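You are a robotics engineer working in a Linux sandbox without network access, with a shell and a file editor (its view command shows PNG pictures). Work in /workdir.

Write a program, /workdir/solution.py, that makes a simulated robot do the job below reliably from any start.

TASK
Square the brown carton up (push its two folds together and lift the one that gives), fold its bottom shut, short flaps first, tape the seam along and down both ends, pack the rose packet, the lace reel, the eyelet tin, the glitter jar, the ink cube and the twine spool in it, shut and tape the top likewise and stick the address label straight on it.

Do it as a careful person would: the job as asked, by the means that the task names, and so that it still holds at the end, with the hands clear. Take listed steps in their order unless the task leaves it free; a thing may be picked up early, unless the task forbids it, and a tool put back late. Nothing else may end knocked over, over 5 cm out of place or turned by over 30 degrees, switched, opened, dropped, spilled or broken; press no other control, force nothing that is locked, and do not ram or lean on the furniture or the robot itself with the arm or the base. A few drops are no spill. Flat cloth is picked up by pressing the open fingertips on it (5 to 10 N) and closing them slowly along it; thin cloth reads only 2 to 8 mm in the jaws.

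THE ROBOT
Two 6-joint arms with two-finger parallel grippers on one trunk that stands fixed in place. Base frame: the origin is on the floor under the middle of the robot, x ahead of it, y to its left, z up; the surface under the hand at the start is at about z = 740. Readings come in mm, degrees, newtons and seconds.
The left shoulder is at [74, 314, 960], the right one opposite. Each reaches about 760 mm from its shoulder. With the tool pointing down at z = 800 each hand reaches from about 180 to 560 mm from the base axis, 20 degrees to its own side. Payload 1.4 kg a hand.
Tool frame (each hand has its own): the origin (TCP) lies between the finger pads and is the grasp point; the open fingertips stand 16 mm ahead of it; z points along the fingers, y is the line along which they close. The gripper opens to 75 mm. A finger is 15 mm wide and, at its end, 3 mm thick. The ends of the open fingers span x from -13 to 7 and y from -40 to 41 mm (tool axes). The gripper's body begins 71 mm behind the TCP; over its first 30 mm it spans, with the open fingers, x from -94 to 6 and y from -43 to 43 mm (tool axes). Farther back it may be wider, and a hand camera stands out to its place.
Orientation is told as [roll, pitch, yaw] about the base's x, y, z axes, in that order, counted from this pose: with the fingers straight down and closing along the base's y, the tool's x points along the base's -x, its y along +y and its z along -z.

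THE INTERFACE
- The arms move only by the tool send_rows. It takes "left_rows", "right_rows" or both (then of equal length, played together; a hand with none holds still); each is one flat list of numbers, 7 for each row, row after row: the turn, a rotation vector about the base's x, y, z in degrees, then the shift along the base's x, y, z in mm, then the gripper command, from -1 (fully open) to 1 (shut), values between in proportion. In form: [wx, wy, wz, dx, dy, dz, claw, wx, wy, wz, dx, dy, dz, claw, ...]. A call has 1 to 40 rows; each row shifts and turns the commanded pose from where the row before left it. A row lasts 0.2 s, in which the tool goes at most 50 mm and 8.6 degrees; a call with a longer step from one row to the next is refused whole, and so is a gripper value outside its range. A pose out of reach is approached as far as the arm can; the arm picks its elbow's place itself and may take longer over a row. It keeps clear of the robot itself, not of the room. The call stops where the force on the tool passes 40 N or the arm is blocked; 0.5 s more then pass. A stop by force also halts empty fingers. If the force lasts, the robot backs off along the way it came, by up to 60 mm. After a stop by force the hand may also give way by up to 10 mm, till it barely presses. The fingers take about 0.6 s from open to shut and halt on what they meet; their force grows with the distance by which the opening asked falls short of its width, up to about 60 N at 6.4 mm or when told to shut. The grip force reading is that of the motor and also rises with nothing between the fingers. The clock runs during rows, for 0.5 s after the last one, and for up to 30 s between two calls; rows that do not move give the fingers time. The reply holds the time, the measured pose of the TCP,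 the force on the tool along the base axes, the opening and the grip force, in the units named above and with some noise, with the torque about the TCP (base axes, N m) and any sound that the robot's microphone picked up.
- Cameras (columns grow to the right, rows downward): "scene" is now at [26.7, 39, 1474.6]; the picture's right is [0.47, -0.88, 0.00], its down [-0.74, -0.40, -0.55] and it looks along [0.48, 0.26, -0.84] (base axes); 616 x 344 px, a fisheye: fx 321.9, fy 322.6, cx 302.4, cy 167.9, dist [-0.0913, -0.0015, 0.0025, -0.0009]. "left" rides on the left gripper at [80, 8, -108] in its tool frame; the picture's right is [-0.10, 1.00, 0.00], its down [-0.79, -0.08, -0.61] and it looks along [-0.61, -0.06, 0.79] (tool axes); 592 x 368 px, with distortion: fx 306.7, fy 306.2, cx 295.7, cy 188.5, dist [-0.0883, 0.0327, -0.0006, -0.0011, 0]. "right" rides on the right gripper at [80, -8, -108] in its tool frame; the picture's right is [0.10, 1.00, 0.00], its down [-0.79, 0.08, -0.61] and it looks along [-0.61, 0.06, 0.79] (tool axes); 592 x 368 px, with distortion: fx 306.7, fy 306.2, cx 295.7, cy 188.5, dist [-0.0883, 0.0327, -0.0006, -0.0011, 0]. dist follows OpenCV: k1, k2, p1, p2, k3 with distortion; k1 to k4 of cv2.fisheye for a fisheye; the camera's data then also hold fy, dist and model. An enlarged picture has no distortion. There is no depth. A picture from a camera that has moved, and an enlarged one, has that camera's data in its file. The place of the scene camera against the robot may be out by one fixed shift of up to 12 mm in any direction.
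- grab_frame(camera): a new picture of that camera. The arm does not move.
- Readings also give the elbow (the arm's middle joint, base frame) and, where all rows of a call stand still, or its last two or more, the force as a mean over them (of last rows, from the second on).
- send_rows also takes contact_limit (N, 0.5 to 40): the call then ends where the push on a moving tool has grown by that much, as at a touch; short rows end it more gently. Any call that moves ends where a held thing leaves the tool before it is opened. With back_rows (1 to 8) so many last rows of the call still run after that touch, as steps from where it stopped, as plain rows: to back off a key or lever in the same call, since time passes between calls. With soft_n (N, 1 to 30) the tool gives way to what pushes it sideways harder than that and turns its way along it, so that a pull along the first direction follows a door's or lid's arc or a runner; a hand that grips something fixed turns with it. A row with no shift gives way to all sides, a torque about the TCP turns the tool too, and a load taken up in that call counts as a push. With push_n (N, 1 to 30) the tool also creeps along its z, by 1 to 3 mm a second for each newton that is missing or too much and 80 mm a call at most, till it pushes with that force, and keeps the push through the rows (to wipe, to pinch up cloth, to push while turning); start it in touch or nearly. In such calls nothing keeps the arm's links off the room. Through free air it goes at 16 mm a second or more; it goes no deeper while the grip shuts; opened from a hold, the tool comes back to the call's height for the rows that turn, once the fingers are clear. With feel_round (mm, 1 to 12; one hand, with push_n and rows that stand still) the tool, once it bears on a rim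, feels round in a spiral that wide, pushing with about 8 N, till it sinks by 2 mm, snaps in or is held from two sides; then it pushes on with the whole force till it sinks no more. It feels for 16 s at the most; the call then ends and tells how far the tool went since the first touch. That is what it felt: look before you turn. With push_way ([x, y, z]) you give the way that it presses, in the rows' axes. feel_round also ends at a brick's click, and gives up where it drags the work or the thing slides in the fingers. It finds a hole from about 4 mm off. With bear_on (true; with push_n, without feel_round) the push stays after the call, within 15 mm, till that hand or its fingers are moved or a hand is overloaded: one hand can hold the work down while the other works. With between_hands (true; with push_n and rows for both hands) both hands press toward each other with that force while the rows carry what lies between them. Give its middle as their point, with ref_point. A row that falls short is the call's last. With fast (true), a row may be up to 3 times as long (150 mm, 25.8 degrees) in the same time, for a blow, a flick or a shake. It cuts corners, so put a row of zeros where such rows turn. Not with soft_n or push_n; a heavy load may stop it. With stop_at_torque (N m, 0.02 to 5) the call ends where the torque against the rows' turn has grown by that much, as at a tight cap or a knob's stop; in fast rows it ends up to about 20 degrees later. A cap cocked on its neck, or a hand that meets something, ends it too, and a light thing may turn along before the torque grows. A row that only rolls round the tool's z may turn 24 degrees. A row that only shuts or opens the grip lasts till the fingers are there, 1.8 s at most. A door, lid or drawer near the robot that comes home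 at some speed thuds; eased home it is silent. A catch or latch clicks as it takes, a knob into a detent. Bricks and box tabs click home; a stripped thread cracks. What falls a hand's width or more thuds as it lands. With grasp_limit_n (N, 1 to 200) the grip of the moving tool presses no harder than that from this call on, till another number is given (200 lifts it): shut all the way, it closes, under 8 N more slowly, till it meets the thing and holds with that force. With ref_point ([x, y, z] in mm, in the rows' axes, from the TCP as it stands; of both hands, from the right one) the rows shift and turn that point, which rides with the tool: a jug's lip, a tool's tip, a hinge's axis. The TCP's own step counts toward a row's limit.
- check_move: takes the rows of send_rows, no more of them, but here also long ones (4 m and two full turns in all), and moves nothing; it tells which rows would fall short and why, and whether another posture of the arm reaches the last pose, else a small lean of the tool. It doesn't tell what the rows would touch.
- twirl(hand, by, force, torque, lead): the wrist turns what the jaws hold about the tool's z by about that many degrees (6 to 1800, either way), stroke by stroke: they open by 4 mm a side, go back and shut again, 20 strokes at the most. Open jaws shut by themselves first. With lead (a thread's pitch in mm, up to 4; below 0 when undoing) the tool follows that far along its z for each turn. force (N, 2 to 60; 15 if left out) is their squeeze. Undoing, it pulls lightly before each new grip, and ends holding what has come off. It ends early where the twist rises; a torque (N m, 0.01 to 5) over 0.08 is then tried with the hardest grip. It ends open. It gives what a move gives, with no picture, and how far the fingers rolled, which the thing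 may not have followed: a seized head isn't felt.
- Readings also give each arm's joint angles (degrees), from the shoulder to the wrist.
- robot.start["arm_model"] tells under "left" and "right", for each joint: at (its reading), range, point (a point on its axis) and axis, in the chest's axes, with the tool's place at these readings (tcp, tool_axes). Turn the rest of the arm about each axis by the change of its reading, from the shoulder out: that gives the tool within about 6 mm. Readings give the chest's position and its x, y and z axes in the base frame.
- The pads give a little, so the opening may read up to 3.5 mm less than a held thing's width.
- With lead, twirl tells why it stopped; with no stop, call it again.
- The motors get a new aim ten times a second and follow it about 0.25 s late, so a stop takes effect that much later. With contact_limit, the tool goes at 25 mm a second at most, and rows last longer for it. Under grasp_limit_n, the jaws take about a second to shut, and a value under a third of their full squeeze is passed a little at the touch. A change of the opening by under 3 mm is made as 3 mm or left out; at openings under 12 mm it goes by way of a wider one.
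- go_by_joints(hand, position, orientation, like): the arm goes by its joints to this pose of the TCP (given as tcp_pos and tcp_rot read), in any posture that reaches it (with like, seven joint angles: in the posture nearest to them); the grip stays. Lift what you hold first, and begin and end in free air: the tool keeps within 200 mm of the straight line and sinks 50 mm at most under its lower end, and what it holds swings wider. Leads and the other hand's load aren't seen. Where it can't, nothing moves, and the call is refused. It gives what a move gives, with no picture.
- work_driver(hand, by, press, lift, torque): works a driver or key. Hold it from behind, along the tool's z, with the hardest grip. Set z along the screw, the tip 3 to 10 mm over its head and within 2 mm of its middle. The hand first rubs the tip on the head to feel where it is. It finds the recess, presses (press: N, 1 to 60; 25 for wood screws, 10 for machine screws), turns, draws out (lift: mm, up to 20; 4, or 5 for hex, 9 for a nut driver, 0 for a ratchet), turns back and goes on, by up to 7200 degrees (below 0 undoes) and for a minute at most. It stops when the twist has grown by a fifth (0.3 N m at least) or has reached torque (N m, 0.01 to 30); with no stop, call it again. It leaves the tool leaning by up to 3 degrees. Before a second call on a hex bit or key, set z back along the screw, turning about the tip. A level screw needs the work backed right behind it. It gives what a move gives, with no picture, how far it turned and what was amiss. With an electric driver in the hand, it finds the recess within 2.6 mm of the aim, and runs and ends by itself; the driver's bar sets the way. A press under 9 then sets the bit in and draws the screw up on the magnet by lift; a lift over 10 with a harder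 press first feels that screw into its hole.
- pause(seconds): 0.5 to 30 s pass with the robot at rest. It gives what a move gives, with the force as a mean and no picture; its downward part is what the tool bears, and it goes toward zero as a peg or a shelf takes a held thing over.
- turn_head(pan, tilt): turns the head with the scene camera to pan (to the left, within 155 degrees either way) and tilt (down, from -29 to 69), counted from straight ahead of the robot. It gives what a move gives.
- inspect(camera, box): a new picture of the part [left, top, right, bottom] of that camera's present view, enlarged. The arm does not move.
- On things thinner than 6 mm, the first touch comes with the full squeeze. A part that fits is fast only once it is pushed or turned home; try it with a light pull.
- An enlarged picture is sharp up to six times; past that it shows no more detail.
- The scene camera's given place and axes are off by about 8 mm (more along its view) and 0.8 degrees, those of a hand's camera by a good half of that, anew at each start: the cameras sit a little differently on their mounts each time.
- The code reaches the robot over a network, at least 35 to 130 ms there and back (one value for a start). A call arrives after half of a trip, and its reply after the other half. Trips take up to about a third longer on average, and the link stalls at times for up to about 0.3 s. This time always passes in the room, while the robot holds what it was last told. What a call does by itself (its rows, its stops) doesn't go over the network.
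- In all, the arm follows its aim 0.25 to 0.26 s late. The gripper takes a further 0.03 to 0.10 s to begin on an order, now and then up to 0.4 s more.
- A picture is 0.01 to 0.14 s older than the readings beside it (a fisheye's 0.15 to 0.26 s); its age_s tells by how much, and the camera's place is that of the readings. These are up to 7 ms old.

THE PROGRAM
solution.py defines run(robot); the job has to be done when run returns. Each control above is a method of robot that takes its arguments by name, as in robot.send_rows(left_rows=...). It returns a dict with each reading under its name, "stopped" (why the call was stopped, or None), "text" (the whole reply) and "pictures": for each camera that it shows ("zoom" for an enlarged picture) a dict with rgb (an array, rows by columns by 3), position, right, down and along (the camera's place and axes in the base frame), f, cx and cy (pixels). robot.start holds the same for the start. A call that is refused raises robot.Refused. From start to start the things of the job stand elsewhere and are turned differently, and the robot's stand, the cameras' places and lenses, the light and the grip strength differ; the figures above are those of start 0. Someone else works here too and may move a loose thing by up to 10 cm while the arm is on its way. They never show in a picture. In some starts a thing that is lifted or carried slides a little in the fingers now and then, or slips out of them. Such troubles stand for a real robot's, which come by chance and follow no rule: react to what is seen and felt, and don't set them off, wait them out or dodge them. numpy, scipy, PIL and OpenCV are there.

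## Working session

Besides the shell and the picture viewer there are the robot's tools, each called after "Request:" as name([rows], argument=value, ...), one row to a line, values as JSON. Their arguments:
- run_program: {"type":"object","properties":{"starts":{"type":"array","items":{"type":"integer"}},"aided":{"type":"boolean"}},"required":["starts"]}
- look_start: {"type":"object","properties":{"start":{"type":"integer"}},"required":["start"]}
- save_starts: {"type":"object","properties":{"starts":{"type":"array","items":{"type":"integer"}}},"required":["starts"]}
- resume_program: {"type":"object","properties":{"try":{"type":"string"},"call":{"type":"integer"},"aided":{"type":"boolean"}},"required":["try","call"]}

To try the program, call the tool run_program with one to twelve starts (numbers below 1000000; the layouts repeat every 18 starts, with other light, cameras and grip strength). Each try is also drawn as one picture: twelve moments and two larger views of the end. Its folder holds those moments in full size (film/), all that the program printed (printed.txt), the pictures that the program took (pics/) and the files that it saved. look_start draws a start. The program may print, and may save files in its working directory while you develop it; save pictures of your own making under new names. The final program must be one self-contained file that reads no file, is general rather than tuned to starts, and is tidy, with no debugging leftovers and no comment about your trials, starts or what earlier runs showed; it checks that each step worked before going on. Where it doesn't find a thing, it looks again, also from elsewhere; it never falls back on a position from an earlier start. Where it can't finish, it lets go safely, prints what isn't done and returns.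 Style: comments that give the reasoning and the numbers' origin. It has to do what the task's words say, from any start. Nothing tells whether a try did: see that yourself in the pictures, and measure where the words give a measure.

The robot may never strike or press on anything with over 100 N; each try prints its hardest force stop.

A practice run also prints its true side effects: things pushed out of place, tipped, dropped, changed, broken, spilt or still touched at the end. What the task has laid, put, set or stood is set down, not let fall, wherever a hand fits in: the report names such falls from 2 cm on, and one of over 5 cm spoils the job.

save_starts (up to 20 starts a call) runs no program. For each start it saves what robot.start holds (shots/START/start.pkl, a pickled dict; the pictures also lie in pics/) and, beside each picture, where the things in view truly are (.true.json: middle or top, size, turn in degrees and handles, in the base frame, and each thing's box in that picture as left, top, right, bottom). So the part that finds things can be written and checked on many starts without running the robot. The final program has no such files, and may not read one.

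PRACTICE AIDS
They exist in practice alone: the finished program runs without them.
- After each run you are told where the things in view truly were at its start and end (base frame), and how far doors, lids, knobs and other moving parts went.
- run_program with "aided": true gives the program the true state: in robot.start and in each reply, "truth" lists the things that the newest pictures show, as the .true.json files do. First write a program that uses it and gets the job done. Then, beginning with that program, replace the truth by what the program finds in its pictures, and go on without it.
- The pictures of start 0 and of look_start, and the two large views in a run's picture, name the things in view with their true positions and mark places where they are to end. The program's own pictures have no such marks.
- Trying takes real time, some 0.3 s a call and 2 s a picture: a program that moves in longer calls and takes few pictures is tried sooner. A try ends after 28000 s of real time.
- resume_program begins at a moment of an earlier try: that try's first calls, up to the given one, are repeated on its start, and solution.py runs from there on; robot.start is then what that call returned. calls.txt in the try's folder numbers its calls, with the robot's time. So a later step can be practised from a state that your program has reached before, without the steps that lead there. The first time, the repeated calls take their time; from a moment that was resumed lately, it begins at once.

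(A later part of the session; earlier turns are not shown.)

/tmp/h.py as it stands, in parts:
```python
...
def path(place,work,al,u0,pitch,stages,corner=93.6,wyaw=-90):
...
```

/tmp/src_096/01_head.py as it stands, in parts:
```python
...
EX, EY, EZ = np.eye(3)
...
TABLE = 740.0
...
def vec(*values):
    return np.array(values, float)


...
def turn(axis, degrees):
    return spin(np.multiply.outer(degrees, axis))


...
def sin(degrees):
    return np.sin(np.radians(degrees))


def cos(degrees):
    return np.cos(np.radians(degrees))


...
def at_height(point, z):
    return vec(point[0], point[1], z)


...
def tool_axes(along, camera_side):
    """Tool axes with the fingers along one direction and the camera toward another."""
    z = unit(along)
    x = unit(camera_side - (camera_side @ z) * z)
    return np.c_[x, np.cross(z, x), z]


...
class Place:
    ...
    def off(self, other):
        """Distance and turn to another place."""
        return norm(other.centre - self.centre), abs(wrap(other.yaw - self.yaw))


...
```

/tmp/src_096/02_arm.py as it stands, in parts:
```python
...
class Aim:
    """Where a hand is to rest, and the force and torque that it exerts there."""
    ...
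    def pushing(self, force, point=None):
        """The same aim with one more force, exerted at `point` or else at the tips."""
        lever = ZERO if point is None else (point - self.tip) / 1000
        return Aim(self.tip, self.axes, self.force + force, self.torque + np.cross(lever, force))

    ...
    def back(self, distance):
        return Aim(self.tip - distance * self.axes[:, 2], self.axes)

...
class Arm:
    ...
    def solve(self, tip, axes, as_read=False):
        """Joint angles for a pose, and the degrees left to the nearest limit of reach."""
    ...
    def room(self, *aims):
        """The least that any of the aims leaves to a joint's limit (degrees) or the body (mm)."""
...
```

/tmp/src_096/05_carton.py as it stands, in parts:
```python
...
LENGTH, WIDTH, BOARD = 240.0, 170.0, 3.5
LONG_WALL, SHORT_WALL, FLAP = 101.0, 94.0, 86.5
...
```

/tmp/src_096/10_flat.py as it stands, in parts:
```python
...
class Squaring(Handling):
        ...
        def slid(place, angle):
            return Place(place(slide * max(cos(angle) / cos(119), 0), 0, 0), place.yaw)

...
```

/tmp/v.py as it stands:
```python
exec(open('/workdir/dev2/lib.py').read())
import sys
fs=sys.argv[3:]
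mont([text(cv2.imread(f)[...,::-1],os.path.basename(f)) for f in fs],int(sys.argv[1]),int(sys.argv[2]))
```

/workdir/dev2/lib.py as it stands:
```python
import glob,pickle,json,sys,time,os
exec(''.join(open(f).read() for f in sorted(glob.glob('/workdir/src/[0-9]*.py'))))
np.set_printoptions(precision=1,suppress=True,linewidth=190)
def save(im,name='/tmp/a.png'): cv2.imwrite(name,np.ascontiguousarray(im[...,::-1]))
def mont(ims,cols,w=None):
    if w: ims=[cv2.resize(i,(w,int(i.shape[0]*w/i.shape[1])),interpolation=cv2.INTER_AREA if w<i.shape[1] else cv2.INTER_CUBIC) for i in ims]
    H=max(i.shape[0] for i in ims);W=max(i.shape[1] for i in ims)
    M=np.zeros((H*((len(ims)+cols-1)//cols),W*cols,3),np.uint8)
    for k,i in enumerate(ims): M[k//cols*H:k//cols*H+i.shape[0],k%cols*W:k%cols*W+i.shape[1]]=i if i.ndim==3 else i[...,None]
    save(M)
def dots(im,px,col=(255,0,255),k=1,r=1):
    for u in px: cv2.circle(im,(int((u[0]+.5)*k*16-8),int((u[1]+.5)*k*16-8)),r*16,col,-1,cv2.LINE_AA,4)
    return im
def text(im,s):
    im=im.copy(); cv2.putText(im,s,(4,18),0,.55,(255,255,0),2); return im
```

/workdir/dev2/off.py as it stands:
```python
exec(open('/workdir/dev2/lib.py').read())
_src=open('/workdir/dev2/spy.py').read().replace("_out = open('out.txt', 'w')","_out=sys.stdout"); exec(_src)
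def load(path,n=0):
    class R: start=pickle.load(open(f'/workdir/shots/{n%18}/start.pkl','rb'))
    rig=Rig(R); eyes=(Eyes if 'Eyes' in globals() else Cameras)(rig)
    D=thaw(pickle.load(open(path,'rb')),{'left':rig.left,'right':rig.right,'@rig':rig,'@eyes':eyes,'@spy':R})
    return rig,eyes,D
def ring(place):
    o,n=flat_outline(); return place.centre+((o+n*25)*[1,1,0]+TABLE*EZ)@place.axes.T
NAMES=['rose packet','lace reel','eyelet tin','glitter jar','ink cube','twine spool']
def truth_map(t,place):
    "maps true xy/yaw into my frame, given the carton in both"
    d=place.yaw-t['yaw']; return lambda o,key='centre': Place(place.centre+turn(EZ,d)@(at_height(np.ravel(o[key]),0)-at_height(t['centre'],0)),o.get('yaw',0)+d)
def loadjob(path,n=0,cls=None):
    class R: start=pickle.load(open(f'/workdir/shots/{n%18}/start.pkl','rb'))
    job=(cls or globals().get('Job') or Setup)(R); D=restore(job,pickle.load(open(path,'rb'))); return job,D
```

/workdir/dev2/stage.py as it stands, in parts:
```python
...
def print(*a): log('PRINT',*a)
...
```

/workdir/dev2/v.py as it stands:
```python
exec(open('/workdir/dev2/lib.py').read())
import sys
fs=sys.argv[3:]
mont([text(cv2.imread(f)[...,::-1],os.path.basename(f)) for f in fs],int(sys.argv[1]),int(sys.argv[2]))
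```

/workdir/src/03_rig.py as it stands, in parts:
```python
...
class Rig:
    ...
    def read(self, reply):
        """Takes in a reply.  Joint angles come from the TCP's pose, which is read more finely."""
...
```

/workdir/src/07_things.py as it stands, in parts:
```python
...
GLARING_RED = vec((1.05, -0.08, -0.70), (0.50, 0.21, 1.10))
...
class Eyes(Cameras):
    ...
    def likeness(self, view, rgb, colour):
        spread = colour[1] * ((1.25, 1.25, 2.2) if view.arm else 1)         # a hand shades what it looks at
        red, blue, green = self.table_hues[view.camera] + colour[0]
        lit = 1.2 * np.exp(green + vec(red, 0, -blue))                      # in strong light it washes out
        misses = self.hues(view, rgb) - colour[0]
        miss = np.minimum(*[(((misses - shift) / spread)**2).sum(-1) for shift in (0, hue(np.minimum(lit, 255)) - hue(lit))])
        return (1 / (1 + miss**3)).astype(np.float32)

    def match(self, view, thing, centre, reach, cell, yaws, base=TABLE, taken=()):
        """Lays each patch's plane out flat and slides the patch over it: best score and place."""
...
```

```bash
cd /workdir; dev2/lg 111_start116 200 | sed -n '1,/== room/p' | cut -c1-200 | head -50; sed -n '/== reel/,/== top/p' runs/111_start112/out.txt | cut -c1-190 | head -110
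```

```text
 ok calibrate 69 t117
 ok survey 78 t123
== find call 78 t123
  pick ink cube right 25 True 49.6 score 0.47 84
  put [281. 232.]
  pick twine spool right 25 True 45.3 score 0.79 96
  put [345. 200.]
PRINT At 185 s: the rose packet cannot be got out of the carton's way.
 line 1763, in make_room
  @ trouble 102 t185 [442.0, -193.0, 742.0] -106.0 0 | r [-0.7 -0.2 -0.2] F[ 6.  8. -1.] w66.3
  pick rose packet left 0 True 50.7 score 0.75 112
  put [537. 224.]
  pick lace reel left 0 True 53.1 score 0.83 124
  put [241. 312.]
  pick glitter jar left 0 True 43.9 score 0.79 136
  put [417. 224.]
  flat [ 442.5 -187.3] -105.6 [442.0, -193.0, 742.0]
  drag [ 442.5 -187.3] -105.6 [408. -30.] -90.0 (((110.0, -70, 753.0), np.float64(144.9189988901358), 40), 8)
  flat [439.2 -56.9] -103.7 [441.0, -62.0, 742.0]
  drag [439.2 -56.9] -103.7 [408. -30.] -90.0 (((110.0, -70, 753.0), np.float64(152.08529882424196), 40), 8)
  flat [425.8 -36. ] -96.9 [428.0, -41.0, 742.0]
  drag [425.8 -36. ] -96.9 [408. -30.] -90.0 (((110.0, -70, 753.0), np.float64(130.25645136706333), 40), 8)
  flat [413.5 -31. ] -91.5 [416.0, -36.0, 742.0]
 ok make_room 186 t354
== room call 186 t354
== reel call 689 t1306
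  see 690 [353.8 -34.7] -89.3 corner 92.4 [-1.5  5. ] [-0.9  6.1]  score 0.85 off 0 0
  @ seen 691 t1306 [247.0, -39.0, 792.0] 89.0 90
 ok bring 691 t1306
  see 692 [353.7 -34.8] -89.3 corner 92.3 [-1.5  5. ] [-0.8  6. ]  score 0.85 off 0 0
  @ seen 693 t1306 [247.0, -39.0, 792.0] 89.0 90
  @ shorts 698 t1337 [247.0, -41.0, 792.0] 89.0 90 ltf=158.6 rtf=156.6 lw=87.7 rw=87.7 rbf=89.9 lbf=89.9 bbf=90.1 | l [ 3.3 -1.5 -0.8] F[-0. -2.  0.] w0.0 | r [ 3.2  5.7 -0.1] F[-1.  2.  1.]
 ok fold_shorts 700 t1341
  see 704 [353.5 -31.2] -89.2 corner 91.4 [91.9 91.9] [-1.1  5.8]  score 0.86 off 4 0
  @ seen 705 t1352 [247.0, -41.0, 792.0] 89.0 90
  see 715 [405.5  26.2] -1.8 corner 91.9 [91.9 91.8] [-0.1  1.4]  score 0.94 off 2 2
  @ seen 716 t1381 [392.0, -70.0, 792.0] 177.0 90
 ok bring 716 t1381
  see 718 [405.5  25.6] -1.9 corner 92.1 [91.9 91.7] [0.3 1. ]  score 0.71 off 1 0
  @ seen 719 t1381 [392.0, -70.0, 792.0] 177.0 90
  @ longs 723 t1400 [392.0, -69.0, 792.0] 177.0 90 ftf=90.4 btf=90.4 rtf=95.1 ltf=96.4 fbf=90.1 bbf=90.1 | l [ 1.1  8.8 -0.7] F[ 3. 10. 19.] w0.0 | r [-2.1 -0.4 -1.5] F[-0. -5. 11.] w0.0
  see 729 [404.9  25.1] -2.0 corner 92.0 [91.9 91.7] [50.2 50.8]  score 0.75 off 1 0
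  @ seen 730 t1416 [392.0, -69.0, 792.0] 177.0 90
  @ longs 733 t1425 [392.0, -69.0, 792.0] 177.0 90 btf=90.4 ltf=96.4 rtf=95.1 ftf=51.3 bbf=90.1 lw=87.7 | l [2.7 2.9 0.1] F[ 1.  0. 12.] w0.0
  @ longs 736 t1434 [392.0, -69.0, 792.0] 177.0 90 ftf=90.4 btf=90.4 rtf=95.1 ltf=96.4 fbf=90 bbf=90 | l [2.8 2.8 0.1] F[ 0.  1. 11.] w0.0 | r [-1.1  2.2 -1.5] F[-2. -2.  9.] w0.0
  @ astride 740 t1444 [392.0, -69.0, 792.0] 177.0 90 ftf=90.4 rtf=95.1 rw=87.7 btf=90.3 ltf=96.4 rbf=89.7 fbf=90 | l [ 5.6 -2.   3.2] F[-2.  2. 18.] w74.8 | r [-1.3  2.4 -1.5] F[-2. -1.  9.]
  still tape gun True score 0.73 off 3 0
   753  135.0  36.0 60 (0, 0)  -> u  128.2 v  3.1 z  28.9 e 61.4 [ 3.3 -1.7  3.6  0.2 -0.  -0.2] L [ 4. -2.  3.]
   754  162.0  10.0 63 (0, 0)  -> u  160.4 v -0.6 z   9.9 e 63.9 [ 4.1 -1.4  3.6  0.4 -0.   0.1] L [ 4. -2.  3.]
   755  157.0 -25.0 71 (0, 0)  -> u  157.2 v  1.6 z -24.5 e 71.7 [ 4.  -2.2  3.4  0.4 -0.   0.1] L [ 4. -2.  3.]
   756  152.0 -54.0 75 (0, 0)  -> u  148.9 v  1.5 z -54.9 e 76.0 [ 5.5 -2.9  3.8  0.4 -0.   0. ] L [ 4. -2.  3.]
  @ slid0.22 758 t1476 [392.0, -70.0, 792.0] 177.0 90 rtf=95.1 rw=87.7 btf=90.4 ftf=90.4 rbf=89.7 | l [ 4.5 -2.2  2.8] F[ 0.  3. 20.] w74.8 | r [-3.6  4.9 -4.1] F[ 5.  0. -3.] w21.8
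   759  136.0 -54.0 75 (-3, 0) -> u  138.0 v  3.0 z -52.7 e 75.6 [ 5.5 -4.4  3.1  0.2 -0.  -0.1] L [ 5. -2.  2.]
   760  136.0 -54.0 75 (-9, 0) -> u  141.2 v  3.2 z -50.8 e 75.3 [ 5.4 -6.   1.6 -0.3  0.  -0. ] L [ 5. -2.  3.] : rip
   761  136.0 -46.0 75 (-9, 0) -> u  141.1 v  4.5 z -44.8 e 75.2 [ 5.3 -8.3  1.  -0.7  0.   0. ] L [ 5. -2.  3.]
   762  136.0 -37.0 75 (-9, 0) -> u  141.0 v  3.3 z -35.5 e 75.2 [ 5.3 -9.9  0.2 -1.   0.  -0. ] L [ 5. -2.  3.] : rip
   763  136.0 -28.0 75 (-9, 0) -> u  140.6 v  1.4 z -27.1 e 75.2 [  5.3 -10.6  -0.2  -1.1   0.   -0.1] L [ 5. -2.  3.]
   764  136.0 -21.0 75 (-9, 0) -> u  140.6 v  0.9 z -20.6 e 75.2 [  5.3 -11.1  -0.4  -1.2   0.   -0.2] L [ 5. -2.  3.] : rip
   765  136.0 -14.0 75 (-9, 0) -> u  140.4 v  0.9 z -14.8 e 75.3 [  5.2 -11.5  -0.   -1.2   0.   -0.2] L [ 5. -2.  3.]
   766  136.0 -12.0 74 (-1, 0) -> u  137.5 v -6.6 z -14.3 e 74.7 [ 5.3 -8.2  1.1 -0.7  0.  -0.2] L [ 5. -2.  2.]
   767  139.0  18.0 68 (0, 0)  -> u  137.3 v -6.0 z  14.7 e 69.4 [ 6.3 -5.3  2.8 -0.1  0.  -0.2] L [ 5. -2.  2.]
   768  106.0  20.0 68 (0, 0)  -> u  105.6 v -3.7 z  17.5 e 69.3 [ 6.6 -3.5  4.   0.2 -0.  -0.1] L [ 5. -2.  2.]
   769  106.0  12.5 70 (0, -4) -> u   99.3 v -6.0 z   9.2 e 72.5 [10.  -0.6  4.   0.7 -0.   0.1] L [ 5. -2.  2.]
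   770  104.0  12.5 70 (0, -9) -> u  102.3 v -0.7 z   9.2 e 72.3 [10.9 -0.3  4.   0.7 -0.   0.3] L [ 5. -2.  2.] : rip
   771   90.0  12.5 70 (0, -9) -> u   97.8 v -0.2 z  10.3 e 71.0 [ 7.  -0.   4.   0.7 -0.   0.6] L [ 5. -2.  2.]
   772   76.0  12.5 70 (0, -9) -> u   80.1 v -2.7 z  10.2 e 71.2 [ 5.   1.4  4.   0.8 -0.   0.7] L [ 5. -2.  2.] : rip
   773   62.0  12.5 70 (0, -9) -> u   64.5 v -2.2 z  10.0 e 71.2 [ 3.8  2.5  4.   0.9 -0.   0.9] L [ 5. -2.  2.]
   774   76.0  12.5 70 (0, -12)-> u   69.9 v  2.6 z  10.3 e 72.3 [ 6.8  1.1  4.   0.7 -0.   0.9] L [ 5. -2.  2.]
   775   62.0  12.5 70 (0, -12)-> u   66.4 v  4.0 z  11.2 e 70.9 [ 4.5 -0.8  4.   0.4 -0.   0.7] L [ 5. -2.  2.]
   776   76.0  12.5 70 (0, -15)-> u   69.5 v  1.6 z  10.8 e 72.4 [ 7.7 -1.7  4.   0.3 -0.   0.9] L [ 5. -2.  2.]
   777   62.0  12.5 70 (0, -15)-> u   65.8 v  1.3 z  11.4 e 71.4 [ 5.8 -2.3  4.   0.1 -0.   1. ] L [ 5. -2.  2.]
  @ half 778 t1501 [392.0, -70.0, 792.0] 177.0 90 rtf=95.1 rw=87.7 btf=90.4 ftf=90.4 rbf=89.7 | l [ 4.8 -2.3  2. ] F[-2.  4. 20.] w74.8 | r [ 1.   2.9 -4.4] F[4. 2. 6.] w21.8
   785   48.0  12.5 67 (0, -15)-> u   54.0 v -1.8 z  11.4 e 68.7 [ 2.8 -1.3  4.   0.2 -0.   1. ] L [ 1. -1.  2.] : rip
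   786   33.8  12.5 65 (0, -15)-> u   34.6 v -1.9 z  11.2 e 66.4 [ 2.5 -0.3  4.   0.5 -0.   1.1] L [ 1. -1.  2.] : rip
   787   19.6  12.5 62 (0, -15)-> u   20.5 v -1.9 z  11.3 e 63.8 [ 2.1  0.7  4.   0.5 -0.   1.2] L [ 1. -1.  2.] : rip
   788    5.5  12.5 60 (0, -15)-> u    5.5 v  1.1 z  11.5 e 61.3 [ 2.1  0.1  4.   0.4 -0.   1.1] L [ 1. -1.  2.] : rip
   789   -8.7  12.5 57 (0, -15)-> u   -8.5 v  0.8 z  11.2 e 58.6 [ 1.9 -0.3  4.   0.3 -0.   1.2] L [ 1. -1.  2.]
   790  -22.9  12.5 55 (0, -15)-> u  -24.2 v  0.6 z  11.3 e 56.6 [ 2.6 -0.6  4.   0.1 -0.   1.2] L [ 1. -1.  2.] : rip
   791  -37.1  12.5 52 (0, -15)-> u  -36.9 v  1.4 z  11.6 e 53.9 [ 2.5 -1.3  4.  -0.   0.   1.1] L [ 1. -1.  2.] : rip
   792  -51.3  12.5 50 (0, -15)-> u  -51.3 v  1.6 z  12.2 e 51.2 [ 2.4 -2.1  4.  -0.2  0.   0.9] L [ 1. -1.  2.] : rip
   793  -65.5  12.5 47 (0, -15)-> u  -66.8 v  1.7 z  12.6 e 48.5 [ 3.1 -3.   4.  -0.2  0.   0.7] L [ 1. -1.  2.]
   794  -79.6  12.5 45 (0, -15)-> u  -77.7 v  1.5 z  13.3 e 46.0 [ 2.1 -3.7  4.  -0.4  0.   0.7] L [ 1. -1.  2.] : rip
   795  -93.8  12.5 42 (0, -15)-> u  -93.6 v  0.8 z  13.6 e 43.4 [ 2.  -4.1  4.  -0.4  0.   0.6] L [ 0. -1.  2.] : rip
   796 -108.0  12.5 40 (0, -15)-> u -109.0 v  1.2 z  14.0 e 41.0 [ 2.5 -4.7  4.  -0.5  0.   0.5] L [ 1. -1.  2.]
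   797 -112.0  12.5 40 (0, -1) -> u -115.1 v -3.1 z  10.0 e 41.1 [ 4.  -3.2  4.   0.1 -0.   0.1] L [ 0. -1.  2.]
   803 -140.0  14.0 40 (0, 0)  -> u -137.3 v -1.5 z  16.4 e 39.9 [ 2.7 -2.4  2.9  0.4 -0.  -0.2] L [ 1. -2.  2.]
   804 -146.0 -18.5 40 (0, 0)  -> u -144.0 v -1.1 z -17.5 e 40.0 [ 1.7 -1.8  2.4  0.7 -0.  -0.4] L [ 1. -2.  2.]
   805 -136.0 -17.5 40 (3, 0)  -> u -135.0 v  0.6 z -16.5 e 39.8 [ 1.7 -2.1  1.9  0.7 -0.  -0.4] L [ 1. -2.  3.] : rip
   806 -136.0 -18.5 42 (15, 0) -> u -131.9 v  4.3 z -11.7 e 41.0 [ 1.6 -4.2 -1.5  0.3 -0.  -0.4] L [-0. -1.  1.]
   807 -136.0 -26.5 42 (15, 0) -> u -130.4 v  6.3 z -14.9 e 40.6 [ 1.5 -7.4 -7.3 -0.6  0.  -0.4] L [-0. -1.  1.]
   808 -136.0 -36.5 42 (15, 0) -> u -130.8 v 10.3 z -25.5 e 40.0 [  1.3 -12.  -12.   -1.6   0.1  -0.7] L [-0. -1.  1.] : rip
   809 -136.0 -45.5 42 (15, 0) -> u -130.2 v 10.4 z -34.4 e 39.7 [  1.2 -12.  -12.   -2.4   0.1  -1. ] L [-0. -1.  1.]
   810 -136.0 -54.5 42 (15, 0) -> u -129.7 v 10.5 z -42.9 e 39.5 [  1.  -12.  -12.   -2.7   0.1  -1.2] L [-0. -1.  1.] : rip
  @ near 811 t1559 [393.0, -70.0, 792.0] 177.0 90 btf=90.4 rtf=95.1 ftf=90.4 rw=87.7 rbf=89.7 | l [-0.2 -1.3  1. ] F[ 5.  0. 18.] w0.0 | r [-1.7 11.5 19.3] F[-14.  -0.   1.] w22.7
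   812 -136.0 -51.5 48 (5, 0)  -> u -129.5 v -2.7 z -53.8 e 46.2 [  1.  -10.7 -10.9  -1.8   0.1  -1. ] L [ 1. -2.  2.] : snap, rip
   813 -136.0 -51.5 54 (5, 0)  -> u -132.5 v -2.1 z -58.5 e 52.9 [ 1.1 -9.6 -7.3 -1.   0.  -1. ] L [ 1. -2.  2.] : snap
   814 -136.0 -51.5 60 (5, 0)  -> u -134.8 v  0.8 z -55.2 e 58.9 [  1.1 -10.   -5.5  -0.8   0.   -1.4] L [ 1. -2.  2.]
   815 -150.0 -50.0 62 (0, 0)  -> u -152.6 v -10.1 z -59.9 e 62.6 [ 2.5 -5.  -0.5  0.1 -0.  -1. ] L [ 1. -2.  2.]
   816 -165.0 -20.0 62 (0, 0)  -> u -164.2 v -4.1 z -26.0 e 62.4 [ 2.2 -2.9  2.5  0.4 -0.  -0.5] L [ 1. -2.  2.]
   817 -165.0  40.0 62 (0, 0)  -> u -164.8 v -3.0 z  39.0 e 62.4 [ 2.1 -1.4  3.   0.5 -0.  -0.4] L [ 1. -2.  2.]
  @ taped 820 t1574 [393.0, -70.0, 792.0] 177.0 90 btf=90.4 rtf=95.1 ftf=90.4 ltf=96.4 rw=87.7 | l [ 2.3  0.9 -2.3] F[-0. -1. -2.] w0.0 | r [-0.6  1.8 -2.9] F[ 0. -0. -6.] w21.8
  see 829 [405.8  25.1] -2.0 corner 92.3 [91.9 91.6] [89.7 90. ]  score 0.86 off 1 0
  @ seen 830 t1598 [393.0, -70.0, 792.0] 177.0 90
PRINT At 1598 s: the tape did not take hold all the way.
 line 2399, in tape_shut
  @ trouble 831 t1598 [393.0, -70.0, 792.0] 177.0 90
  see 834 [405.4  25.3] -1.9 corner 92.1 [91.9 91.5] [82.4 82.1]  score 0.92 off 0 0
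  @ seen 835 t1601 [393.0, -70.0, 792.0] 177.0 90
  @ longs 838 t1614 [393.0, -70.0, 792.0] 177.0 90 ftf=90.4 btf=90.4 ltf=96.4 rtf=95.1 fbf=90 lbf=89.7 lw=87.7 | r [ 0.1 -2.  -1.5] F[-1. -8. 14.] w0.0
  @ longs 841 t1623 [393.0, -69.0, 792.0] 177.0 90 ftf=90.4 btf=90.4 ltf=96.4 rtf=95.1 fbf=90 bbf=90 | l [ 2.1  6.3 -0.4] F[ 3.  7. 16.] w0.0 | r [ 0.2 -1.8 -1.6] F[-1. -6. 13.] w0.0
  @ astride 845 t1633 [393.0, -69.0, 792.0] 177.0 90 ftf=90.4 rtf=95.1 rw=87.7 btf=90.4 ltf=96.4 rbf=89.7 fbf=90 | l [4.  0.3 2.3] F[-2.  7. 20.] w74.8 | r [ 0.2 -1.5 -1.6] F[ 0. -7. 14.] w0
  still tape gun True score 0.74 off 2 1
   861  135.0  36.0 60 (0, 0)  -> u  126.8 v  4.1 z  31.2 e 61.0 [ 4.  -2.2  2.4  0.3 -0.  -0.2] L [3. 1. 1.]
   862  162.0  10.0 63 (0, 0)  -> u  160.9 v  0.1 z   7.9 e 64.1 [ 4.6 -2.3  3.5  0.4 -0.  -0.2] L [3. 0. 1.]
   863  157.0 -25.0 71 (0, 0)  -> u  153.9 v -0.7 z -27.2 e 72.0 [ 6.1 -2.   4.6  0.5 -0.   0.1] L [3. 0. 1.]
   864  152.0 -54.0 75 (0, 0)  -> u  150.5 v  0.5 z -52.4 e 76.0 [ 6.9 -2.3  3.8  0.5 -0.   0. ] L [3. 1. 1.]
  @ slid0.23 866 t1668 [393.0, -69.0, 792.0] 177.0 90 rtf=95.1 rw=87.7 btf=90.4 ftf=90.4 rbf=89.7 | l [3.  0.6 1.4] F[-1.  5. 22.] w74.8 | r [-4.4  3.9 -2.8] F[ 1.  0. -2.] w21.8
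   867  136.0 -54.0 75 (-3, 0) -> u  137.7 v  4.6 z -51.7 e 75.7 [ 6.8 -4.6  2.6  0.1 -0.  -0.2] L [ 3. -0.  1.]
   868  136.0 -54.0 75 (-15, 0)-> u  134.5 v  5.6 z -50.3 e 76.6 [ 6.7 -7.3  0.7 -0.4  0.  -0. ] L [3. 1. 2.] : rip
   869  136.0 -46.0 75 (-15, 0)-> u  135.2 v  5.4 z -45.1 e 76.4 [  6.6 -10.    0.3  -1.    0.    0.1] L [3. 1. 2.]
   870  136.0 -37.0 75 (-15, 0)-> u  135.2 v  4.7 z -34.7 e 76.6 [  6.5 -12.   -0.9  -1.5   0.1   0.1] L [3. 1. 2.] : rip
   871  136.0 -28.0 75 (-15, 0)-> u  135.0 v  3.6 z -25.2 e 76.7 [  6.5 -12.   -2.3  -1.8   0.1   0. ] L [3. 1. 2.]
   872  136.0 -21.0 75 (-15, 0)-> u  134.5 v  3.4 z -20.6 e 76.6 [  6.4 -12.   -2.5  -1.9   0.1  -0.1] L [3. 1. 2.] : rip
   873  136.0 -14.0 75 (-15, 0)-> u  134.6 v  3.9 z -15.2 e 76.6 [  6.4 -12.   -1.9  -2.    0.1  -0.2] L [3. 1. 2.]
   874  136.0 -12.0 74 (-1, 0) -> u  137.0 v -6.1 z -14.7 e 74.8 [ 6.5 -8.9 -0.5 -1.1  0.  -0.3] L [3. 1. 1.]
   875  139.0  18.0 68 (0, 0)  -> u  138.0 v -7.1 z  11.9 e 69.4 [ 7.1 -5.4  2.5 -0.3  0.  -0.1] L [3. 1. 1.]
   876  106.0  20.0 68 (0, 0)  -> u  107.1 v -3.2 z  17.0 e 69.3 [ 6.6 -3.8  4.   0.2 -0.  -0.2] L [3. 1. 1.]
   877  106.0  12.5 70 (0, -4) -> u  103.4 v -3.9 z  10.3 e 71.8 [ 8.  -1.9  4.   0.6 -0.   0.2] L [3. 1. 1.]
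   878  104.0  12.5 70 (0, -15)-> u  104.1 v  1.0 z  12.6 e 71.6 [ 7.9 -2.4  4.   0.4 -0.   0.5] L [3. 0. 1.] : rip
   879   90.0  12.5 70 (0, -15)-> u   99.5 v  0.0 z  13.3 e 70.4 [ 3.1 -2.2  4.   0.4 -0.   0.7] L [3. 0. 1.]
   880   76.0  12.5 70 (0, -15)-> u   83.9 v -3.1 z  13.2 e 69.6 [-0.8 -0.5  4.   0.6 -0.   0.9] L [3. 0. 1.]
   881   62.0  12.5 70 (0, -15)-> u   65.5 v -2.0 z  13.1 e 69.8 [-2.5  0.6  4.   0.8 -0.   1.2] L [3. 0. 1.] : rip
  @ half 882 t1689 [393.0, -69.0, 792.0] 177.0 90 rtf=95.1 rw=87.7 btf=90.3 ftf=90.5 rbf=89.7 | l [3.1 0.4 1.4] F[-1.  5. 21.] w74.8 | r [ 4.   2.4 -3.8] F[4. 1. 5.] w21.8
   889   48.0  12.5 67 (0, -15)-> u   47.1 v -0.4 z  12.9 e 68.0 [-2.   0.7  4.   0.8 -0.   1.1] L [ 0. -1.  2.] : rip
   890   33.8  12.5 65 (0, -15)-> u   30.9 v  1.0 z  12.9 e 65.9 [-0.6  0.2  4.   0.7 -0.   1.2] L [ 0. -1.  2.] : rip
```

```bash
cd /workdir; ls; ls notes* 2>/dev/null; cat > /tmp/r.py <<'E'
import glob,re
for d in sorted(glob.glob('/workdir/runs/111_start*')+glob.glob('/workdir/runs/096_start*')):
    rows=[];cur=None
    for l in open(d+'/out.txt'):
        m=re.match(r'\s+(\d+)\s+(-?[\d.]+)\s+(-?[\d.]+) (\d+) \((-?\d+), (-?\d+)\)\s*-> u\s+(-?[\d.]+) v\s+(-?[\d.]+) z\s+(-?[\d.]+)',l)
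        if not m: continue
        n,u,z,e,fu,fz,U,V,Z=map(float,m.groups())
        if u==135 and z==36: cur=[]; rows.append(cur); k=0
        if 'rip' in l:
            k+=l.count('rip'); cur.append('%d'%(U if abs(u)<130 else Z)+('*' if max(abs(fu),abs(fz))>9 else '')+('s' if 'snap' in l else ''))
    for c in rows:
        if c: print(d[-12:],len(c),' '.join(c))
E
python3 /tmp/r.py
```

```text
__pycache__
dev
dev2
pics
runs
shots
solution.py
src
start0
/096_start18 18 -51 -36 -13 100 83 65 47 33 5 -10 -38 -52 -64 -92 -109 -20 -33 -51
/096_start18 19 -50s -38 -19 103 97 65 48 32 17 3 -22 -36 -65 -79 -95 -17 -23 -51 -55s
/096_start20 18 -53 -35 -20 102 83 64 45 32 5 -7 -40 -52 -65 -94 -109 -17 -31 -50
/096_start20 17 -50s -35 -18 104 81 45 32 17 -9 -23 -38 -65 -78 -94 -15 -30 -50
/096_start21 18 -51 -36 -20 101 81 63 47 32 4 -10 -38 -50 -79 -93 -106 -22 -33 -56
/096_start24 18 -52 -35 -20 102 81 64 47 34 4 -10 -23 -52 -64 -94 -108 -18 -32 -42
/096_start24 18 -50 -35 -14 102 81 53* 39* 19* 4* -22* -39* -65* -81* -94* -18 -27* -49* -65s
/096_start24 19 -54 -49*s -34* -13* 105* 66* 50* 34* 16* 3* -25* -39* -65* -81* -108* -18 -24* -48* -61s
/096_start25 18 -51 -36 -20 103 82 65 47 31 4 -9 -38 -50 -66 -92 -108 -18 -30 -53
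/096_start25 20 -50 -37 -14 102 102 97 80 47 33 18 -9 -23 -51 -65 -80 -108 -15 -29 -50 -56s
/096_start27 18 -53 -45 -22 100 82 65 46 32 5 -9 -23 -51 -64 -77 -107 -16 -29 -38
/096_start28 18 -51* -36* -13* 104 86* 67* 47* 32* 4* -11* -25* -53* -67* -82* -108* -13* -21* -39*
/096_start30 18 -52* -36* -20* 102 84* 67* 48* 31* 3* -8* -25* -52* -66* -94* -107* -19 -20* -50*
/096_start30 19 -52* -35* -18* 105* 98* 64* 49* 32* 20* 4* -24* -38* -66* -78* -109* -19 -20* -50* -62s
/096_start31 18 -51 -36 -14 101 81 66 46 33 4 -9 -37 -51 -79 -96 -108 -19 -21 -52
/096_start31 19 -49 -37 -13 103 96 63 48 34 19 -8 -23 -51 -66 -81 -108 -18 -23 -52 -59s
/096_start33 18 -51 -36 -13 101 82 64 48 33 3 -11 -36 -51 -81 -94 -108 -20 -32 -52
/096_start33 19 -50 -35 -14 103 96 65 46 33 17 -10 -23 -39 -65 -93 -109 -19 -22 -51 -55s
/096_start34 18 -52 -37 -20 103 82 65 47 31 5 -8 -37 -51 -82 -95 -108 -20 -32 -45
/096_start34 19 -49 -34 -13 103 97 80 48 31 18 -7 -23 -37 -66 -79 -108 -17 -30 -53 -59s
/096_start58 18 -52 -37 -21 101 83 64 48 28 6 -7 -40 -52 -64 -92 -107 -18 -32 -51
/096_start58 19 -50 -38 -21 103 95 80 47 32 19 -8 -22 -38 -64 -79 -94 -18 -23 -52 -57s
111_start108 18 -51 -36 -14 103 82 65 46 33 4 -9 -38 -51 -65 -93 -108 -17 -30 -52
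111_start108 19 -49s -36 -13 104 98 66 48 32 19 -10 -23 -52 -65 -79 -108 -16 -22 -50 -59s
111_start109 18 -53 -36 -13 102 82 67 47 31 6 -10 -38 -51 -64 -95 -108 -19 -31 -45
111_start109 20 -50s -36 -14 103 98 63 48 31 19 -11 -22 -51 -66 -79 -108 -18 -21 -41 -52s -56s
111_start110 18 -51 -38 -13 104 79 65 46 31 6 -9 -39 -51 -66 -93 -107 -15 -30 -51
111_start110 19 -49s -36 -15 104 99 66 46 32 18 -11 -24 -51 -66 -79 -107 -18 -23 -49 -57s
111_start111 16 -50 -35 -19 103 96 64 48 32 19 -9 -21 -51 -67 -79 -107 -12
111_start111 18 -51 -35 -19 103 97 64 50 29 18 -10 -22 -52 -64 -94 -108 -16 -33 -44
111_start112 18 -52 -36 -21 102 81 64 48 32 4 -13 -37 -50 -65 -92 -106 -16 -33 -44
111_start112 18 -50 -35 -20 102 80 54* 34* 20* 5* -24* -36* -51* -77* -93* -16 -25* -42* -53s
111_start112 18 -50* -34* -20* 104* 65* 47* 30* 16* 5* -25* -36* -65* -79* -92* -14 -23* -42* -53s
111_start113 18 -50 -36 -14 103 84 63 47 33 2 -8 -24 -52 -63 -92 -109 -18 -32 -45
111_start113 1 31s
111_start114 18 -52 -37 -20 102 82 63 50 32 3 -9 -37 -50 -64 -92 -109 -18 -31 -52
111_start116 18 -52 -36 -22 103 81 64 45 32 3 -8 -24 -51 -64 -93 -108 -18 -31 -54
111_start116 1 30s
111_start119 18 -52 -36 -21 103 78 63 48 31 5 -9 -36 -51 -65 -93 -107 -18 -30 -55
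111_start119 19 -50s -37 -13 103 98 63 49 31 17 -9 -23 -51 -65 -79 -108 -20 -32 -54 -60s
111_start122 18 -51 -37 -20 101 81 64 48 32 4 -9 -23 -52 -65 -93 -108 -20 -24 -54
111_start122 19 -52 -50s -38 -19 102 81 64 33 19 5 -24 -36 -66 -80 -109 -17 -33 -53 -57s
111_start125 18 -52 -35 -14 101 80 65 49 33 5 -10 -24 -50 -65 -94 -109 -18 -30 -43
```

```bash
cd /workdir/runs/111_start111; python3 ../../dev2/v.py 2 900 m784_seen.png m788_trouble.png; grep -n "^ *78[3-8]" calls.txt | cut -c1-300
```

```text
783:783 1481.8 s inspect
784:784 1482.1 s grab_frame
785:785 1487.9 s send_rows
786:786 1493.8 s send_rows
787:787 1497.5 s send_rows
788:788 1497.5 s grab_frame
```

View /tmp/a.png

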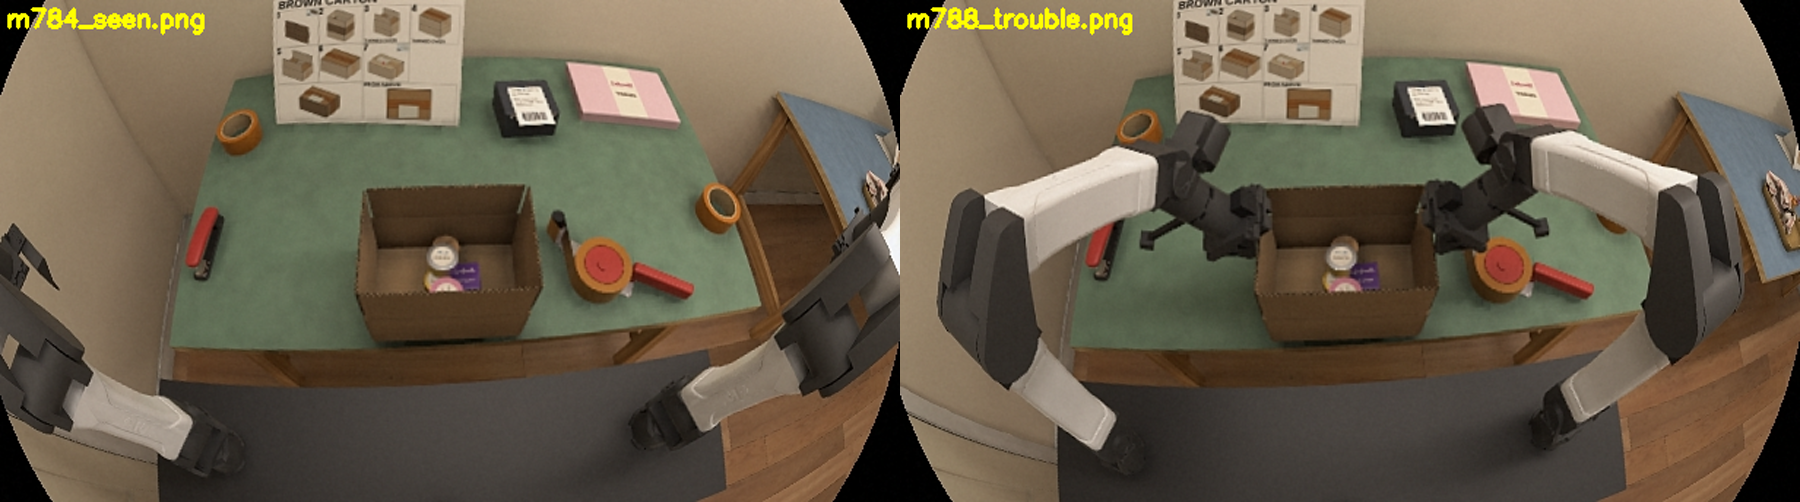

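```bash
cd /workdir; for d in runs/111_start* runs/096_start*; do echo $(basename $d) $(sed -n '/== bottom/,/== reel/p' $d/out.txt | grep -o '[bf]tf=[-0-9.]*' | uniq | tr '\n' ' ' | cut -c1-80) '|' $(sed -n '/== reel/,$p' $d/out.txt | grep -m1 ' see ' | cut -c1-90) '|' $(grep -A2 '@ freed' $d/out.txt | grep -m1 ' see ' | cut -c1-50); done; cat src/05_carton.py; cat > /tmp/b.py <<'E'
exec(open('/workdir/dev2/off.py').read())
j,D=loadjob('/workdir/runs/111_start115/k_fail.pkl',115); L=j.left
print(j.work, j.flat_place.centre, j.rig.terrain.near_edge)
def aims(place,corner,along,yaw,tilt,v=-110):
    middle = place(WIDTH / 2 * cos(corner), 0, TABLE + BOARD + WIDTH / 2)
    tip = place(along + WIDTH * cos(corner), v, TABLE + WIDTH * sin(corner) + 1.5 * BOARD)
    flat = tool_axes(place.v * cos(yaw) + place.u * sin(yaw), -place.u)
    def carrying(tipped, share, lift):
        rotation = turn(EZ, share * (-90 - place.yaw)) @ turn(-place.u, tipped)
        height = TABLE + (LONG_WALL / 2 + FLAP) * sin(tipped) + (WIDTH / 2 + BOARD) * cos(tipped) + lift
        centre = at_height(middle + share * (j.work - middle), height)
        return Aim(centre + rotation @ (tip - middle), rotation @ flat).pushing(1.1 * EZ, centre)
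    a=Aim(tip, turn(-place.u, tilt) @ flat)
    return [a.back(52),a]+[carrying(*s) for s in ((14, 0, 6), (25, 0.3, 15), (45, 0.7, 22), (65, 1, 22), (85, 1, 20), (90, 1, 15))]
c=j.carton
for along,yaw,tilt in [(20,50,18),(35,50,18),(50,50,18),(20,45,18),(20,55,18),(20,60,18),(20,50,22),(20,50,26),(20,42,18)]:
    A=aims(c.place,c.corner,along,yaw,tilt); print(along,yaw,tilt,vec(*[L.room(a) for a in A]),L.solve(A[0].tip,A[0].axes)[0])
E
python3 /tmp/b.py
```

```text
111_start108 | see 588 [349.1 -17.5] -89.5 corner 92.5 [-0.3 1.8] [1.1 2.5] score 0.99 off 0 0 | see 183 [404.7 -45. ] -92.2 corner 94.2 [0.7 1.
111_start109 | see 601 [351.4 -24.2] -89.5 corner 92.4 [0.1 2.7] [-1.8 3.2] score 0.91 off 0 0 | see 184 [431.1 -69.5] -88.8 corner 94.0 [0.6 1.
111_start110 | see 585 [346. -26.9] -90.4 corner 92.3 [-0.2 1.6] [-1.2 0.7] score 1.00 off 0 0 | see 193 [421.8 -67.7] -92.3 corner 94.0 [0.5 0.5
111_start111 btf=6.1 btf=4 | see 781 [343.8 -24.6] -90.1 corner 88.7 [ 1.5 -0.8] [1.2 4.7] score 1.00 off 0 0 | see 191 [413.2 -48.6] -90.7 corner 93.9 [0.6 0.7
111_start112 | see 690 [353.8 -34.7] -89.3 corner 92.4 [-1.5 5. ] [-0.9 6.1] score 0.85 off 0 0 | see 239 [423.3 -95.8] -91.2 corner 94.0 [0.4 0.8
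111_start113 | see 601 [346.5 -23. ] -89.8 corner 92.3 [-0.7 1.5] [0.6 0.8] score 1.00 off 0 0 | see 221 [412.3 -79.6] -93.0 corner 94.0 [0.3 0.4
111_start114 | see 634 [354.8 -24.7] -89.5 corner 92.4 [-1.4 3.4] [-2.3 4.2] score 0.84 off 0 0 | see 229 [417. -37.9] -94.0 corner 93.8 [0.9 0.2
111_start115 | | see 250 [406.8 -11.8] -92.9 corner 94.3 [0.8 0.8
111_start116 | see 659 [348. -28.5] -89.9 corner 92.1 [-1.7 3. ] [-1.5 3.4] score 0.87 off 0 0 | see 269 [411.1 -92.3] -91.9 corner 94.1 [0.5 0.5
111_start119 | see 649 [344.1 21.3] -89.1 corner 92.1 [-0.8 1.8] [1.4 1.5] score 0.99 off 0 0 | see 254 [422.1 -14.1] -92.7 corner 94.4 [1.1 0.7
111_start122 | see 660 [368.9 -24.1] -90.2 corner 92.4 [-0.8 1.5] [-2. 0.4] score 0.66 off 0 0 | see 230 [477.5 -91.9] -93.3 corner 93.9 [0.5 0.2
111_start125 | see 640 [347.4 -9.8] -89.1 corner 92.7 [0.7 0.5] [0.7 1. ] score 0.95 off 0 0 | see 252 [412.8 -35.8] -89.6 corner 93.7 [ 0.4 -0
096_start18 | see 578 [349.3 -7.8] -89.7 corner 92.5 [0.2 1.5] [0.8 1.9] score 0.98 off 1 0 | see 187 [407.5 -34.3] -92.1 corner 94.0 [0.8 0.7
096_start20 | see 590 [349.3 -27.1] -89.8 corner 92.3 [1.5 1.8] [1.4 1.1] score 1.00 off 0 0 | see 206 [427. -72.7] -91.7 corner 94.0 [0.4 0.6
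096_start21 | see 581 [343.1 -26.4] -89.6 corner 92.4 [-0.5 1.5] [-1.1 0.4] score 1.00 off 0 0 | see 186 [416.3 -46.6] -90.7 corner 93.9 [0.8 0.6
096_start24 | see 641 [344.8 -20.8] -88.8 corner 92.5 [-0.6 1.3] [-1.9 2.3] score 0.77 off 0 0 | see 218 [412.9 -45. ] -93.0 corner 93.8 [0.6 0.3
096_start25 | see 649 [347.3 -2.4] -89.2 corner 92.2 [-0.4 2. ] [-2.4 2.2] score 0.90 off 0 0 | see 235 [414.3 -21.6] -90.2 corner 94.1 [0.5 0.7
096_start27 | | see 233 [419.4 -95.9] -92.6 corner 93.9 [0.2 0.6
096_start28 | | see 246 [396.7 -92.3] -92.6 corner 94.0 [0.5 0.8
096_start30 | see 616 [346.4 -27.2] -89.6 corner 92.4 [0.8 1.7] [-1.6 0.9] score 1.00 off 0 0 | see 210 [422. -90.9] -92.9 corner 93.9 [0.4 0.3
096_start31 | see 586 [341.2 -25.2] -89.5 corner 92.5 [-0.2 1. ] [-2.3 -0.5] score 0.91 off 0 0 | see 204 [404. -93.4] -91.1 corner 93.7 [0.5 0.1
096_start33 | see 595 [349.6 -25. ] -89.5 corner 92.3 [-0. 1.6] [-1.4 0.9] score 1.00 off 0 0 | see 184 [414.4 -91.5] -92.4 corner 94.0 [0.4 0.6
096_start34 | see 580 [346.7 -26.9] -90.5 corner 93.1 [1.4 1.3] [1.9 2.2] score 0.99 off 0 0 | see 184 [421.7 -89.7] -91.2 corner 94.0 [0.3 0.7
096_start58 | see 686 [355.6 -37.3] -89.6 corner 92.2 [-2.2 5.7] [-0.7 6.2] score 0.84 off 0 0 | see 212 [425.9 -93.9] -94.0 corner 94.1 [0.8 0.6


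# ----------------------------------------------------------------------------- the carton

# Measured in pictures: inner length and width, the board, the walls' heights and the flaps.
LENGTH, WIDTH, BOARD = 240.0, 170.0, 3.5
LONG_WALL, SHORT_WALL, FLAP = 101.0, 94.0, 86.5
FLAP_SLIT = 3.0                       # each flap ends this far short of the corners


class Carton:
    """The carton as twelve plates.

    Lying, its place is the middle of the wall that it lies on, with u from the left fold to
    the right one and the bottom flaps at -v.  Standing, its place is its middle, u along it.
    `corner` is the angle between the walls at the left fold, `short` and `long` are how far
    the upper flaps are folded in; the lower ones are open or shut.  `on_end` is the standing
    carton after a quarter turn about v.
    """

    on_end = False

    def __init__(self, place, lying=False, corner=90.0, shut_below=False, short=(0, 0), long=(0, 0)):
        self.place, self.lying, self.corner, self.shut_below = place, lying, corner, shut_below
        self.short, self.long = tuple(short), tuple(long)

    def but(self, **changes):
        other = copy.copy(self)
        vars(other).update(changes)
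        return other

    def varied(self, values):
        """Changed in x, y, yaw, the corner, the two short flaps and the two long ones."""
        return self.but(place=self.place.moved(values), corner=self.corner + values[3],
                        short=tuple(self.short + values[4:6]), long=tuple(self.long + values[6:8]))

    @property
    def middle(self):
        """Height of the middle of the standing carton's walls."""
        return TABLE + LONG_WALL / 2 + (BOARD / 2 if self.shut_below else FLAP)

    @property
    def rim(self):
        """Height of the hinges of the upper long flaps."""
        return self.middle + LONG_WALL / 2

    @property
    def top(self):
        return self.rim + BOARD / 2

    def plates(self):
        u, v = self.place.u, self.place.v
        if self.lying:
            tube, side = -v, u * cos(self.corner) + EZ * sin(self.corner)
            first = self.place(-LENGTH / 2, 0, TABLE + BOARD)
        else:
            tube, side = EZ, u * cos(self.corner) + v * sin(self.corner)
            first = self.place(0, 0, self.middle) - u * LENGTH / 2 - side * WIDTH / 2
        corners = first + np.cumsum([ZERO, u * LENGTH, side * WIDTH, -u * LENGTH], 0)
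        plates = []
        for i, folded in enumerate((self.long[0], self.short[1], self.long[1], self.short[0])):
            edge = corners[(i + 1) % 4] - corners[i]
            along, height = unit(edge), (LONG_WALL, SHORT_WALL)[i % 2]
            outward = np.cross(along, tube)
            centre = corners[i] + edge / 2 + outward * BOARD / 2
            plates.append(Block(centre, np.c_[along, tube, outward], (norm(edge) / 2, height / 2, BOARD / 2)))
            for end, angle in ((1, folded), (-1, 90 * self.shut_below)):
                way = end * tube * cos(angle) - outward * sin(angle)
                plates.append(Block(centre + end * tube * height / 2 + way * FLAP / 2,
                                    np.c_[along, way, np.cross(along, way)],
                                    (norm(edge) / 2 - FLAP_SLIT, FLAP / 2, BOARD / 2)))
        if self.on_end:
            tipped, old, new = turn(v, 90), self.place(0, 0, self.middle), self.place(0, 0, TABLE + LENGTH / 2 + BOARD)
            return [Block(new + tipped @ (plate.centre - old), tipped @ plate.axes, plate.half) for plate in plates]
        return plates


def on_plates(plates, rows):
    """Rows of plate number, point, tangent and normal, taken from the plates' frames to the base's."""
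    numbers = rows[:, 0].astype(int)
    axes = np.array([plate.axes for plate in plates])[numbers]
    points, tangents, normals = np.einsum("nij,nkj->kni", axes, rows[:, 1:].reshape(-1, 3, 3))
    return points + np.array([plate.centre for plate in plates])[numbers], tangents, normals
[395.  10.   0.] [408.  50.   0.] 180.0
20 50 18 [-1.   9.7 15.1 28.8 57.  52.  22.2 15.7] [ 65.7  -1.1 176.  -72.6 101.1 -73.1]
35 50 18 [ 1.9 12.7 17.7 31.  58.2 52.7 20.2 13.9] [ 67.8   1.7 173.1 -72.4 103.2 -72.7]
50 50 18 [ 5.  13.  20.6 33.3 59.2 51.7 18.1 11.9] [ 69.7   4.2 170.  -71.8 105.  -72.2]
20 45 18 [ 1.8 11.7 16.9 31.  58.  46.9 15.7  9.2] [ 71.5  -2.5 173.2 -66.4 111.5 -71.3]
20 55 18 [-3.   7.4 13.7 27.1 54.3 49.6 28.8 22.5] [ 59.    1.9 178.  -79.2  89.7 -74.6]
20 60 18 [-3.9  3.1 12.9 25.7 51.8 43.9 33.7 29.6] [ 51.9   6.6 178.9 -85.9  77.9 -75.7]
20 50 22 [-2.3 10.7 15.1 28.8 57.  52.  22.2 15.7] [ 64.3  -9.7 174.1 -59.7  98.9 -70. ]
20 50 26 [ 3.3 12.2 15.1 28.8 57.  52.  22.2 15.7] [ 62.8 -15.9 171.7 -48.8  96.5 -67. ]
20 42 18 [ 3.9 12.8 18.2 32.5 58.7 43.9 11.8  5.3] [ 74.5  -2.7 171.1 -62.7 117.2 -70. ]
```

```bash
cd /workdir; cat > /tmp/s1.py <<'E'
exec(open('/workdir/dev2/off.py').read())
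import glob,re,os,json
for d in sorted(glob.glob('/workdir/runs/111_start*')):
    out=open(d+'/out.txt').read()
    sc=re.findall(r'slid([0-9.]+) ',out)
    if not sc: continue
    j,D=loadjob(d+'/k_find.pkl',int(d.split('start')[1]))
    fs=sorted(glob.glob(d+'/pics/*_right.png'),key=lambda f:int(os.path.basename(f).split('_')[0]))[15:]
    res=[]
    for a,b in zip(fs,fs[1:]):
        J=json.load(open(b[:-4]+'.json'))
        if J['along'][2]>-0.2:
            row=[]
            for f in (a,b):
                rgb=cv2.imread(f)[...,::-1]
                class V: arm=j.right; camera='right'
                red=j.eyes.likeness(V,rgb[:170,170:370],GLARING_RED)>0.5
                hub=red[:80,:160].sum(0).mean()
                han=np.argmax(red[85:,80:].sum(1)>20)+85
                row.append((hub,han))
            res.append('%s%s'%(vec(*row[0]),vec(*row[1])-row[0]))
    print(os.path.basename(d),' '.join(res))
E
python3 /tmp/s1.py 2>&1 | tail -20
```

```text
111_start108 [ 15.2 106. ][-0.6  7. ] [ 16.4 107. ][-0.6  6. ]
111_start109 [ 43.3 122. ][-1.5 13. ] [ 43.2 121. ][-2.5 15. ]
111_start110 [ 13.6 113. ][-0.9  5. ] [ 12.6 113. ][-0.8  4. ]
111_start111 [ 24.3 119. ][-11.4  -6. ] [ 22. 117.][-0.6  5. ] [ 25.2 119. ][-0.8  5. ]
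111_start112 [ 38. 117.][-1.2 11. ] [ 41.1 120. ][-1. 12.] [ 38.5 118. ][-1. 13.]
111_start113 [ 14.2 110. ][-1.1  3. ] [ 10.5 100. ][-0.8 10. ] [ 13.9 110. ][-0.8  4. ] [ 12.8 107. ][-0.8  5. ] [ 10.9 106. ][-0.9  5. ] [ 10. 106.][-0.6  3. ]
111_start114 [ 32.2 125. ][-1.2  5. ] [ 35.7 127. ][-1.1  4. ] [ 27.8 122. ][-1.1  3. ] [ 32.1 126. ][-1.5  4. ] [ 27.1 121. ][-1.1  3. ] [ 30.4 124. ][-0.8  3. ]
111_start116 [ 18.4 119. ][-0.9  3. ] [ 15.1 116. ][-1.4  4. ] [ 22.1 122. ][-1.6  4. ] [ 17.7 118. ][-1.3  5. ] [ 17.2 119. ][-0.7  3. ] [ 18.7 119. ][-0.9  4. ]
111_start119 [ 58.6 130. ][-1.4  4. ] [ 56. 129.][-1.1 14. ]
111_start122 [ 37.9 117. ][-0.7 11. ] [ 37. 116.][-1.3 12. ]
111_start125 [ 12. 111.][-0.3  4. ] [ 15.2 113. ][-0.2  5. ] [ 13.3 112. ][-0.2  4. ] [ 13.8 112. ][-0.3  5. ] [ 15. 113.][-0.3  4. ] [ 13.3 112. ][-0.3  4. ]
```

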